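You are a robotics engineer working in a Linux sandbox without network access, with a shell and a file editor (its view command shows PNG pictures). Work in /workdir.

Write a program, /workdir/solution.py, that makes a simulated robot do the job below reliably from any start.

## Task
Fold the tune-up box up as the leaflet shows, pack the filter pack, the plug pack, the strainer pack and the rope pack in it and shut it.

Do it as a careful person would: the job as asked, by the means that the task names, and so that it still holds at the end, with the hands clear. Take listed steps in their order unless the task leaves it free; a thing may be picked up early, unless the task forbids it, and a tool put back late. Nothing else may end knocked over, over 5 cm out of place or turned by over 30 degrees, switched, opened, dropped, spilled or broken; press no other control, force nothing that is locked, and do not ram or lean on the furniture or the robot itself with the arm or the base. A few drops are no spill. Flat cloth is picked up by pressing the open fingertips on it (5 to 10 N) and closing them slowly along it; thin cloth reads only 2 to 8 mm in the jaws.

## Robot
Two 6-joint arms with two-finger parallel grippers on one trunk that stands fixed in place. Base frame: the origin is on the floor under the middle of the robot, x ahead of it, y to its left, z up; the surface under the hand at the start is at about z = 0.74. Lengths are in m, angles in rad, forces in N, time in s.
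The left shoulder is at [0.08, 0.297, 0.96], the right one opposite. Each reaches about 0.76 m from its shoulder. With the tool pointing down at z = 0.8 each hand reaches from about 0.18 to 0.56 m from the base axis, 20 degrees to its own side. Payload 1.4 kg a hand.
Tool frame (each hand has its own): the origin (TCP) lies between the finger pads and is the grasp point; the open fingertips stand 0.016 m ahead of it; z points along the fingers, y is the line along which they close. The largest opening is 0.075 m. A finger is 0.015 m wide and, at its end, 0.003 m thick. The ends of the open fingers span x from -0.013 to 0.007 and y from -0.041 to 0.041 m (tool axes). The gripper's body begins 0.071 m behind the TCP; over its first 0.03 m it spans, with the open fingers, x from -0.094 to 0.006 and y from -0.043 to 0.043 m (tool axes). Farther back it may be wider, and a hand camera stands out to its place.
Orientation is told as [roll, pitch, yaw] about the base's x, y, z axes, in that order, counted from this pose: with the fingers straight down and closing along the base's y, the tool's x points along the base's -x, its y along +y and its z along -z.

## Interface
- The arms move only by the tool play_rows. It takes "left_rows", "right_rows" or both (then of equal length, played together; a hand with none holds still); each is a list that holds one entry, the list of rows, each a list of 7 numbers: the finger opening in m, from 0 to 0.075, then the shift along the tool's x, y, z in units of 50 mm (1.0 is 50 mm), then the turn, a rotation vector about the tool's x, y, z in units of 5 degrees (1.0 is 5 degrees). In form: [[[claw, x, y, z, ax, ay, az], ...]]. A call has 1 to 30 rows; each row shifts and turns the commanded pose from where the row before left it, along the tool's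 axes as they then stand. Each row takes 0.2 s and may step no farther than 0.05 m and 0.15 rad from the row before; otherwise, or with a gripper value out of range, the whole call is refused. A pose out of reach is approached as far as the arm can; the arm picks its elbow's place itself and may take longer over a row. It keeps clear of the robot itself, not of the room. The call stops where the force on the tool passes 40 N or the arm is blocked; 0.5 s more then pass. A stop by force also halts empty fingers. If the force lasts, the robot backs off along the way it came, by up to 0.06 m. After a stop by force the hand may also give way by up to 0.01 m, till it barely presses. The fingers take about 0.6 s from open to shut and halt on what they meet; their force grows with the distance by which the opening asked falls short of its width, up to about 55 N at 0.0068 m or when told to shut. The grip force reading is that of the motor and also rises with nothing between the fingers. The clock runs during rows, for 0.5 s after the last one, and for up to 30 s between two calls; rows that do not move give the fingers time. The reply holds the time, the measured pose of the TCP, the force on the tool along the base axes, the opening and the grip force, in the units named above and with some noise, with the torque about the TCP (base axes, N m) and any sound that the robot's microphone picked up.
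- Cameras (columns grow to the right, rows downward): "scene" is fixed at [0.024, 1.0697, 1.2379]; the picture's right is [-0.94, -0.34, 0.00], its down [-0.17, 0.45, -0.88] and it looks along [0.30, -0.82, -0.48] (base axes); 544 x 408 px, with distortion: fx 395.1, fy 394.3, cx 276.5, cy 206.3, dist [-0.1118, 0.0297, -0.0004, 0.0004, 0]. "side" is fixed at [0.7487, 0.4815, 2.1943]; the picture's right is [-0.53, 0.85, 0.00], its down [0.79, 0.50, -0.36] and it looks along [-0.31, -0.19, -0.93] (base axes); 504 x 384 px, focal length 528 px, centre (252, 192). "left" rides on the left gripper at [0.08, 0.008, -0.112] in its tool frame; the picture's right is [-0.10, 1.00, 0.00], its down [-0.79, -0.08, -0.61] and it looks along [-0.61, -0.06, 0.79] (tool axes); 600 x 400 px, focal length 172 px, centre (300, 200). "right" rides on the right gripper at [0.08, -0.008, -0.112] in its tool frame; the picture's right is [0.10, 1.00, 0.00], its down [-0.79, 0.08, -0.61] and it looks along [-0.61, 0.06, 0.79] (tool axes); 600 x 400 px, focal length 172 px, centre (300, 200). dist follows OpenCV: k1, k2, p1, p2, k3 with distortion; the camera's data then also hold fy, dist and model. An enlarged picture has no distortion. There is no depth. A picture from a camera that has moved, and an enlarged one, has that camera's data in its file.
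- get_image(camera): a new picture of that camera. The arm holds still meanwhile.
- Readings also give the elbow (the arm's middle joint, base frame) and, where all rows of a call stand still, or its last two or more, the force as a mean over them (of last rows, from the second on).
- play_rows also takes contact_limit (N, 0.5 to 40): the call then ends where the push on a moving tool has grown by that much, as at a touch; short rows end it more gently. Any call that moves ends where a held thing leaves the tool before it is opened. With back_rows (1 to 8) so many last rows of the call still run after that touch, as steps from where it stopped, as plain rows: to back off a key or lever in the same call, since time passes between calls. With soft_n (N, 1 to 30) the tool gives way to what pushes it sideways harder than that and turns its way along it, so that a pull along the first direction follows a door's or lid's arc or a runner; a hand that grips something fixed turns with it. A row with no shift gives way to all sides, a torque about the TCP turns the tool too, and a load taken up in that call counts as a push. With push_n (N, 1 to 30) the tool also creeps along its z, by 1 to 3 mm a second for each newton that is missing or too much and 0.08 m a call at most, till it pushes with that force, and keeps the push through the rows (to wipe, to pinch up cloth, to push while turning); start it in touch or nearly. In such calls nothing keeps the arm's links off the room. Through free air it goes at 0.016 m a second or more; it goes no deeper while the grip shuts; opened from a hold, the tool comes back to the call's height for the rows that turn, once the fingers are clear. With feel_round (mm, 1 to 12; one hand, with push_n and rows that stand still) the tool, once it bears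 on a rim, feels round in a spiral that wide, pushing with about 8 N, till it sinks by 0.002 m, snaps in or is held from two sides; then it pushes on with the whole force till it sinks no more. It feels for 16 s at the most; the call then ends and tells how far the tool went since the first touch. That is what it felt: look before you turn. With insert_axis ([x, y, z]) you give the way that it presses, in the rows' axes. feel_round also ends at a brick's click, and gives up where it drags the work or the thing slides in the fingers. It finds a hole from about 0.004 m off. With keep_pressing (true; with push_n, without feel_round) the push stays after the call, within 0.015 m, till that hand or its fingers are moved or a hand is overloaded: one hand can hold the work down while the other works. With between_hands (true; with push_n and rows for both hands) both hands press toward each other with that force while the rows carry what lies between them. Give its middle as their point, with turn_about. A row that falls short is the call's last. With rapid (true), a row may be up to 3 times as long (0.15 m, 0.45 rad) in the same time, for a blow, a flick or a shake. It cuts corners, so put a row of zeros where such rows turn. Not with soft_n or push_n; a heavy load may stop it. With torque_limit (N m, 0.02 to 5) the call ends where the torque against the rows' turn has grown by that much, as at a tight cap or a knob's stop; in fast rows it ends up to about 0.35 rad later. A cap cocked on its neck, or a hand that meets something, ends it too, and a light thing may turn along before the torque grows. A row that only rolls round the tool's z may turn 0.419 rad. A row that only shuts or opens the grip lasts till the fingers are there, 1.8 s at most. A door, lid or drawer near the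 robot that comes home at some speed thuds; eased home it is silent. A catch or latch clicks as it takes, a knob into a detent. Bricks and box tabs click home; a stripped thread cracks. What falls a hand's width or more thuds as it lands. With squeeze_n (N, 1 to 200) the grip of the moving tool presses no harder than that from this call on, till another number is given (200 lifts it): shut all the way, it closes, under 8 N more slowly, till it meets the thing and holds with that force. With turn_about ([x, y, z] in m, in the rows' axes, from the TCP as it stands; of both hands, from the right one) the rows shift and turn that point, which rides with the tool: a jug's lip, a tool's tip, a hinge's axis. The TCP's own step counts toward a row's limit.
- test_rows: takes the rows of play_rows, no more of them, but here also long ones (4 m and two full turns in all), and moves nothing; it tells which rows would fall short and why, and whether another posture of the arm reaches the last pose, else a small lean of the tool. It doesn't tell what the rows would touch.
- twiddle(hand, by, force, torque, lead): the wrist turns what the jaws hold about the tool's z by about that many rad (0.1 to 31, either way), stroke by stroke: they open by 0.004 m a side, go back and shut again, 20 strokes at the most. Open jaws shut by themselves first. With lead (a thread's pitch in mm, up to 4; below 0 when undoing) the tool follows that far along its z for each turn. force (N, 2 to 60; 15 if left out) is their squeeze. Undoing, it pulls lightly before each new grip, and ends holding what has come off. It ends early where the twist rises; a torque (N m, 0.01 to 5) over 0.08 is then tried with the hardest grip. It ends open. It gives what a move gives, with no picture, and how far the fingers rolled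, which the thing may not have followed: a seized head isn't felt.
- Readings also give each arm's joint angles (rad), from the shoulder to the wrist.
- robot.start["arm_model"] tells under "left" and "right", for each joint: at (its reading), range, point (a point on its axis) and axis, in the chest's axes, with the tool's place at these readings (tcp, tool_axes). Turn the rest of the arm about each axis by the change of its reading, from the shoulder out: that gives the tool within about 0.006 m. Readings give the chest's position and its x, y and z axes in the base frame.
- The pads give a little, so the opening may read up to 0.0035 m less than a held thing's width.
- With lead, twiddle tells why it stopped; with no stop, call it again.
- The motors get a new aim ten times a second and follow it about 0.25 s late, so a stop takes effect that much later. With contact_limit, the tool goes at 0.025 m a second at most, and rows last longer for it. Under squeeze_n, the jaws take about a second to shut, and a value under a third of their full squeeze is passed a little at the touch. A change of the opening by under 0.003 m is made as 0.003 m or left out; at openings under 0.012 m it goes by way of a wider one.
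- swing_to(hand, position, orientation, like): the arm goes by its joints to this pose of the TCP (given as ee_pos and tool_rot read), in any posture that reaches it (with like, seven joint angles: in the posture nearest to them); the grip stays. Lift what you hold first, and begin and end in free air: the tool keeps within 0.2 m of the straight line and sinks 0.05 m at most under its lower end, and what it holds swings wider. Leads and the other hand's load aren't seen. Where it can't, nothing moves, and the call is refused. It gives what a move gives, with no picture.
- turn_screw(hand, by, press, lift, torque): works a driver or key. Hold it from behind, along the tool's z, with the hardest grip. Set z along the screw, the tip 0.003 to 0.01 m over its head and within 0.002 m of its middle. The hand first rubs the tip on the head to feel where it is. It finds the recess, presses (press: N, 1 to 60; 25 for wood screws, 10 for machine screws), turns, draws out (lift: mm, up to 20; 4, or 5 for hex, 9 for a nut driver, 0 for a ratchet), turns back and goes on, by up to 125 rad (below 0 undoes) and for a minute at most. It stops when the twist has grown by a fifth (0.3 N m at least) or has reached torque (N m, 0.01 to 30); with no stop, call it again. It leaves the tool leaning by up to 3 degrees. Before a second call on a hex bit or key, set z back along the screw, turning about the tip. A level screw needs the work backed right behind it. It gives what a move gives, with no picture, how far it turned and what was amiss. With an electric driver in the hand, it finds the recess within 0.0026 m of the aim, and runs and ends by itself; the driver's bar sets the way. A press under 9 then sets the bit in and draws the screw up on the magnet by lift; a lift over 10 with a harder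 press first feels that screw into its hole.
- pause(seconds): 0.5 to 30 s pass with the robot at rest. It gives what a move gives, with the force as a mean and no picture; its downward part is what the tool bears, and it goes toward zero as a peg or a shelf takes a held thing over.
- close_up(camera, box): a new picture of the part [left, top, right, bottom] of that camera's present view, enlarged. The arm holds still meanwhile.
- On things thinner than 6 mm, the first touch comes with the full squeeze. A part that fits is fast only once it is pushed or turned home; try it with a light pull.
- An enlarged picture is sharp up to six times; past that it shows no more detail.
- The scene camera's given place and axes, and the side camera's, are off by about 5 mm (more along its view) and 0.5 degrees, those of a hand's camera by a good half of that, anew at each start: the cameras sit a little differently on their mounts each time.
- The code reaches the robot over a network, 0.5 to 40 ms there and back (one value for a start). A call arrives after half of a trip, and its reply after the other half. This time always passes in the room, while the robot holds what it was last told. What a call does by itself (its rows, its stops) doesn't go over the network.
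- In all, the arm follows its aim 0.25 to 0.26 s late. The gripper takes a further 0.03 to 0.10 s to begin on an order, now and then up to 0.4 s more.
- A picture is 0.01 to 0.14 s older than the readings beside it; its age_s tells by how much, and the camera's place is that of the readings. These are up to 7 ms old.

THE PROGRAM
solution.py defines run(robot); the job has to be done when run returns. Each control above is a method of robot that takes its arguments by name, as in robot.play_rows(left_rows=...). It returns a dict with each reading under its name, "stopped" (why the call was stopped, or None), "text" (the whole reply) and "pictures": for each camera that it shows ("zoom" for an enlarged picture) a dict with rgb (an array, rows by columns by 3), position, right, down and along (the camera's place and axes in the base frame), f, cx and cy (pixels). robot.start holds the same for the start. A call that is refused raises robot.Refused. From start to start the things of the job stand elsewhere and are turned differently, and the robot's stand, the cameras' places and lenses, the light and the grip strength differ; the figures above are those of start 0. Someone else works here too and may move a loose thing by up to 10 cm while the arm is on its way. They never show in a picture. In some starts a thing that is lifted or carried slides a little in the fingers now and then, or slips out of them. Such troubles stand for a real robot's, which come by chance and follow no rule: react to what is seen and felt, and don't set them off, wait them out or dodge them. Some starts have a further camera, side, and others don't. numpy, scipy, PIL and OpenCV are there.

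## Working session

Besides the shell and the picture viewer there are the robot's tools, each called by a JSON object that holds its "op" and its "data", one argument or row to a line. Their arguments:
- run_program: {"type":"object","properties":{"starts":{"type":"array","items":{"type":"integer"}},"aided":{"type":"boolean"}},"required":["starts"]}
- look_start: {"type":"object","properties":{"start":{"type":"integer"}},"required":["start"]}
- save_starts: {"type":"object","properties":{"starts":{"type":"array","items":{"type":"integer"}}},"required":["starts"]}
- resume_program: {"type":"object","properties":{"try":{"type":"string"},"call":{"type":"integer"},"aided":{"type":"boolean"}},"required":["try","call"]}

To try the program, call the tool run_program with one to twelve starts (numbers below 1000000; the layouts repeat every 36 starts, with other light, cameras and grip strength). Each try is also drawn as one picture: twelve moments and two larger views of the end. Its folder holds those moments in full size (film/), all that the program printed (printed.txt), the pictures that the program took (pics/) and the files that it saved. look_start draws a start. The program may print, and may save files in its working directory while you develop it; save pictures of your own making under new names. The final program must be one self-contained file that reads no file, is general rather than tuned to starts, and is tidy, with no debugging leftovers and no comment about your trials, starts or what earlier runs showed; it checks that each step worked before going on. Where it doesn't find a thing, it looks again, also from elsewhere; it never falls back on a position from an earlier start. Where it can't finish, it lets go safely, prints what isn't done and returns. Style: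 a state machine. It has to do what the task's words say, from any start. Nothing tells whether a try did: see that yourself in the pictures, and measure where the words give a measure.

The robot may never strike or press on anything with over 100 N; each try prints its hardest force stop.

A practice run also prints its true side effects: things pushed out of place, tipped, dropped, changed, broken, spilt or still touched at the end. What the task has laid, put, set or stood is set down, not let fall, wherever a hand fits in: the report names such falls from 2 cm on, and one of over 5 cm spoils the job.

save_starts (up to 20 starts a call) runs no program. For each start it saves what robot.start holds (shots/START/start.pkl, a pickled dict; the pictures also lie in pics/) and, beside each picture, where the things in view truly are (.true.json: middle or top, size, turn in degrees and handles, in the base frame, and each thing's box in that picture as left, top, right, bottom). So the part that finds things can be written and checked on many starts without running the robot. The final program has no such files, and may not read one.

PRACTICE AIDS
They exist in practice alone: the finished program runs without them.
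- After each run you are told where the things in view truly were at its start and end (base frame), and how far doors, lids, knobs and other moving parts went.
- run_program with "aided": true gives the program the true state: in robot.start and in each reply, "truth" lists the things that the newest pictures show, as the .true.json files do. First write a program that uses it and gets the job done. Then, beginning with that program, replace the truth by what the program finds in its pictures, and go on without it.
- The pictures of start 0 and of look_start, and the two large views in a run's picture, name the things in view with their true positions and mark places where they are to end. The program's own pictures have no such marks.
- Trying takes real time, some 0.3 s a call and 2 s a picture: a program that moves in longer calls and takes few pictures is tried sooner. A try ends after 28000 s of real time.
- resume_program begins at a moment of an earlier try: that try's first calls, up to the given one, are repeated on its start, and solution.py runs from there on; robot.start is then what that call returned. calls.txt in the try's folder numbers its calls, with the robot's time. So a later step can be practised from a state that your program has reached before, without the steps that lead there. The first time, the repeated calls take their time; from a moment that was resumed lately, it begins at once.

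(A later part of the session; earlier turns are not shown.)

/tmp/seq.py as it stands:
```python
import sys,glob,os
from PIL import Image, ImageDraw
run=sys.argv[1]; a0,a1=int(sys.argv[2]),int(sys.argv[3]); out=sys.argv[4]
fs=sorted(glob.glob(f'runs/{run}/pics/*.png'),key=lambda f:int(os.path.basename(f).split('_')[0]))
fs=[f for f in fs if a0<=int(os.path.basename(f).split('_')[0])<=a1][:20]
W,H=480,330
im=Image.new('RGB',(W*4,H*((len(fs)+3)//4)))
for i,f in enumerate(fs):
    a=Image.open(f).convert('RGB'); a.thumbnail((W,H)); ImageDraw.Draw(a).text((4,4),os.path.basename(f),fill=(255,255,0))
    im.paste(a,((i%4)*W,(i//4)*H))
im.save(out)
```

View /tmp/st243.png

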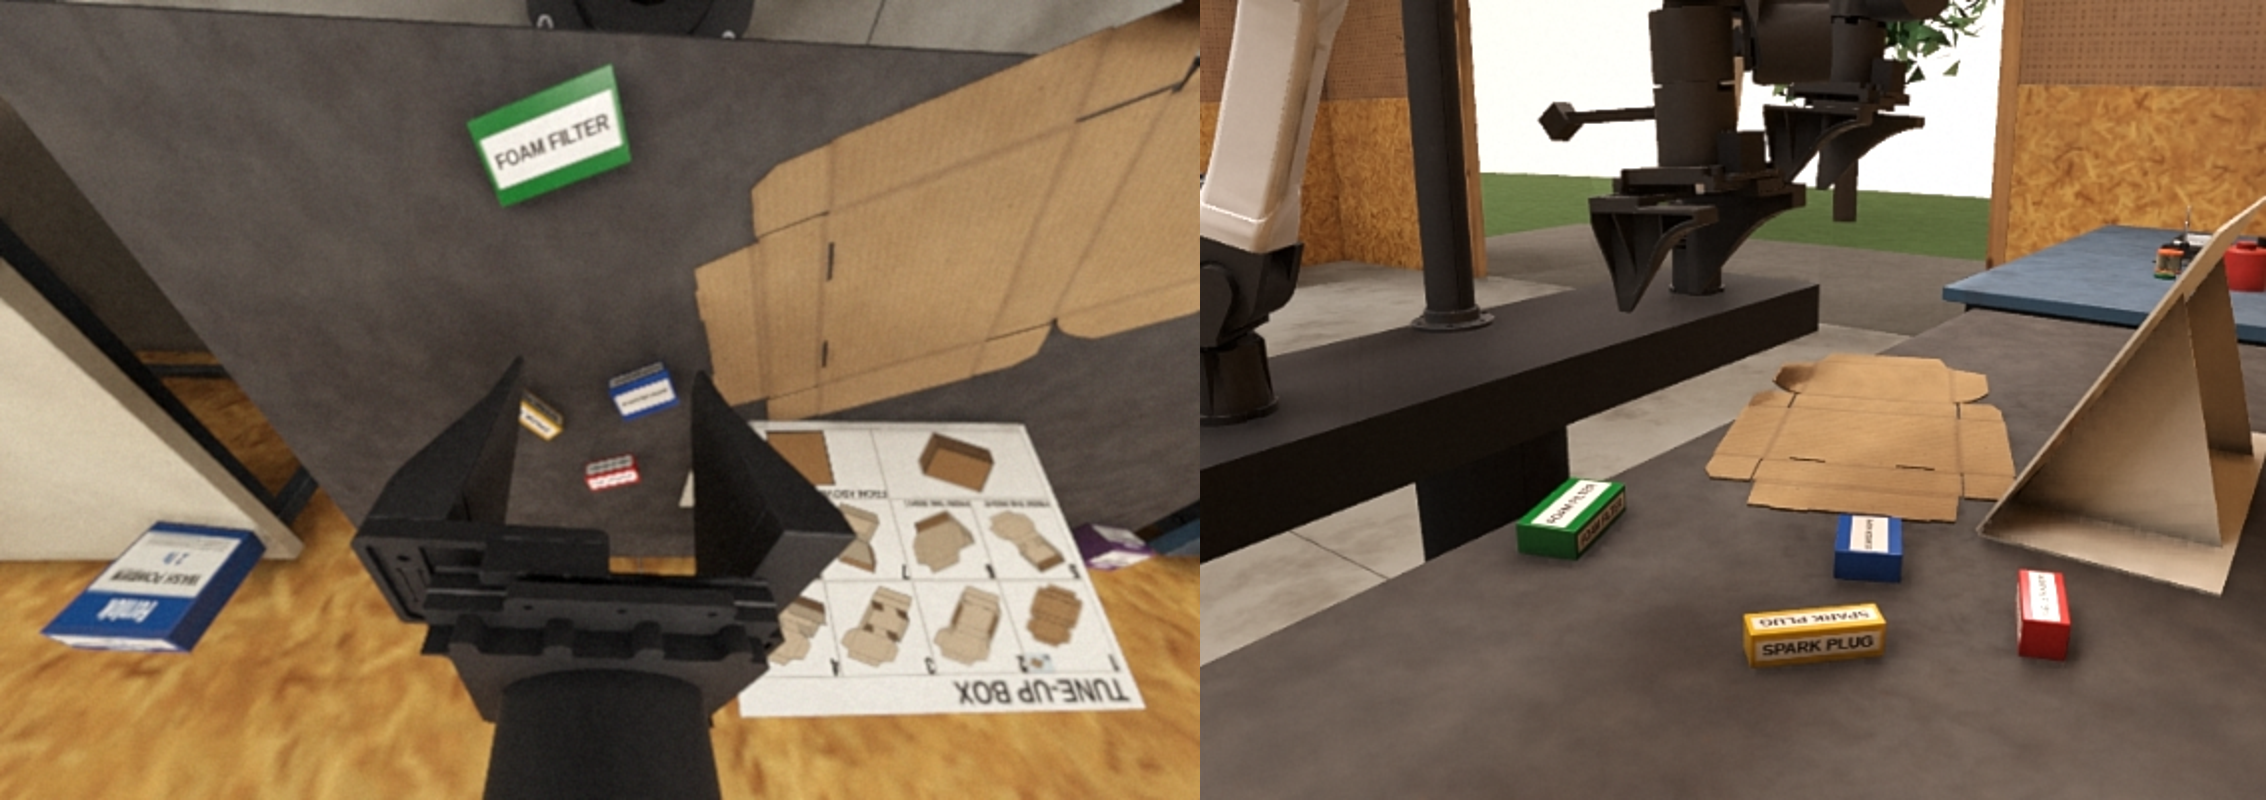

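```bash
cd /workdir; ls runs/143_start243/pics/*.png | xargs -n1 basename | sort -n | awk -F_ '$1>=70 && $1<=260' | tr '\n' ' '; python3 /tmp/seq.py 143_start243 74 215 /tmp/s243b.png
```

```text
070_zoom.png 073_right.png 074_zoom.png 076_right.png 085_right.png 092_right.png 093_zoom.png 097_right.png 104_right.png 111_right.png 113_right.png 122_right.png 128_right.png 131_right.png 139_right.png 141_right.png 148_right.png 153_left.png 160_left.png 171_left.png 172_zoom.png 175_left.png 207_left.png 208_zoom.png 210_left.png 231_left.png 232_zoom.png 234_left.png 254_left.png 255_zoom.png 257_left.png 
```

View /tmp/s243b.png

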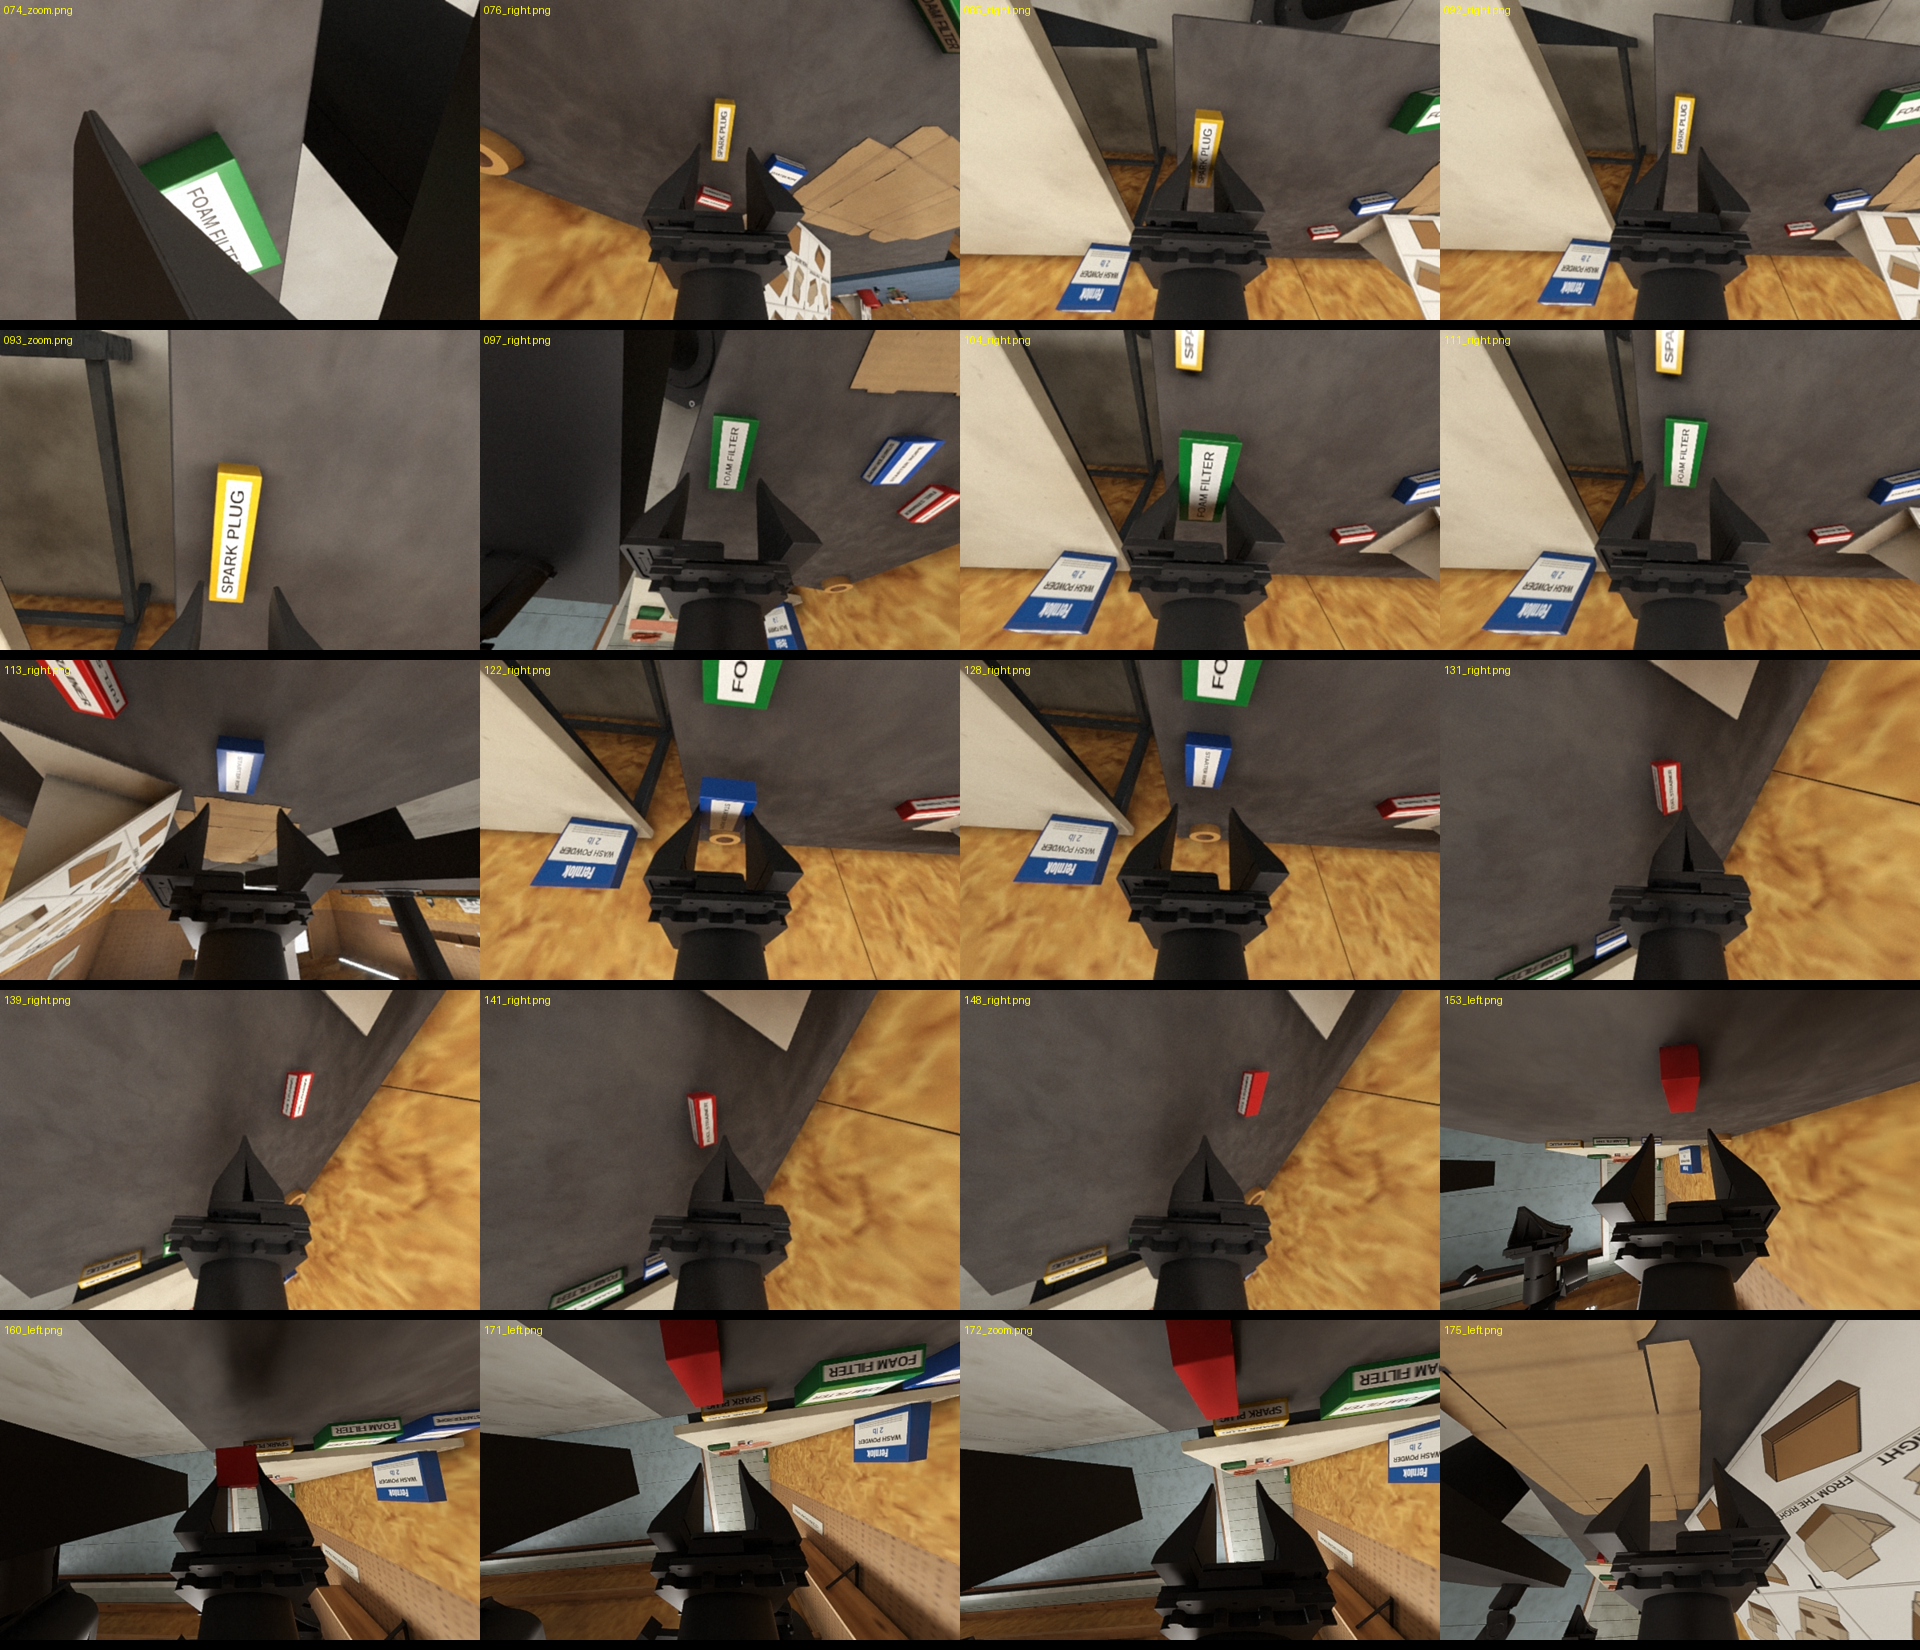

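```bash
cd /workdir; cmp solution.py runs/143_start245/solution.py && echo "solution.py is the version tried"; for s in 236 238 239 241 242 243 244 245 266 273; do echo "== $s"; cut -c1-150 runs/143_start$s/printed.txt; done
```

```text
solution.py is the version tried
== 236
The box is folded, packed and shut.
== 238
fold_lid_edges: the arm was stopped: out of reach
The box is folded, packed and shut.
== 239
The box is folded, packed and shut.
== 241
make_room: the filter pack is not in the fingers
The box is folded, packed and shut.
== 242
raise_sides: the arm was stopped: stopped in row 2 (left hand): the force on the tool passed its limit at 40 N (the readings are from after the stop);
The box is folded, packed and shut.
== 243
fold_lid_edges: the arm was stopped: stopped in row 3 (left hand): the force on the tool passed its limit at 42 N (the readings are from after the sto
The box is folded, packed and shut.
== 244
make_room: the rope pack did not come to rest where it should
make_room: the plug pack did not come to rest where it should
The box is folded, packed and shut.
== 245
raise_sides: the near side did not bend
raise_sides: the near side did not bend
raise_sides: the far side did not bend
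raise_sides: the far side did not bend
Not done: stopped at 'roll front wall' (can't lock the front wall).
== 266
raise_sides: the near side did not bend
The box is folded, packed and shut.
== 273
make_room: the plug pack is not where it was
raise_sides: a pose is out of the arm's reach
The box is folded, packed and shut.
```

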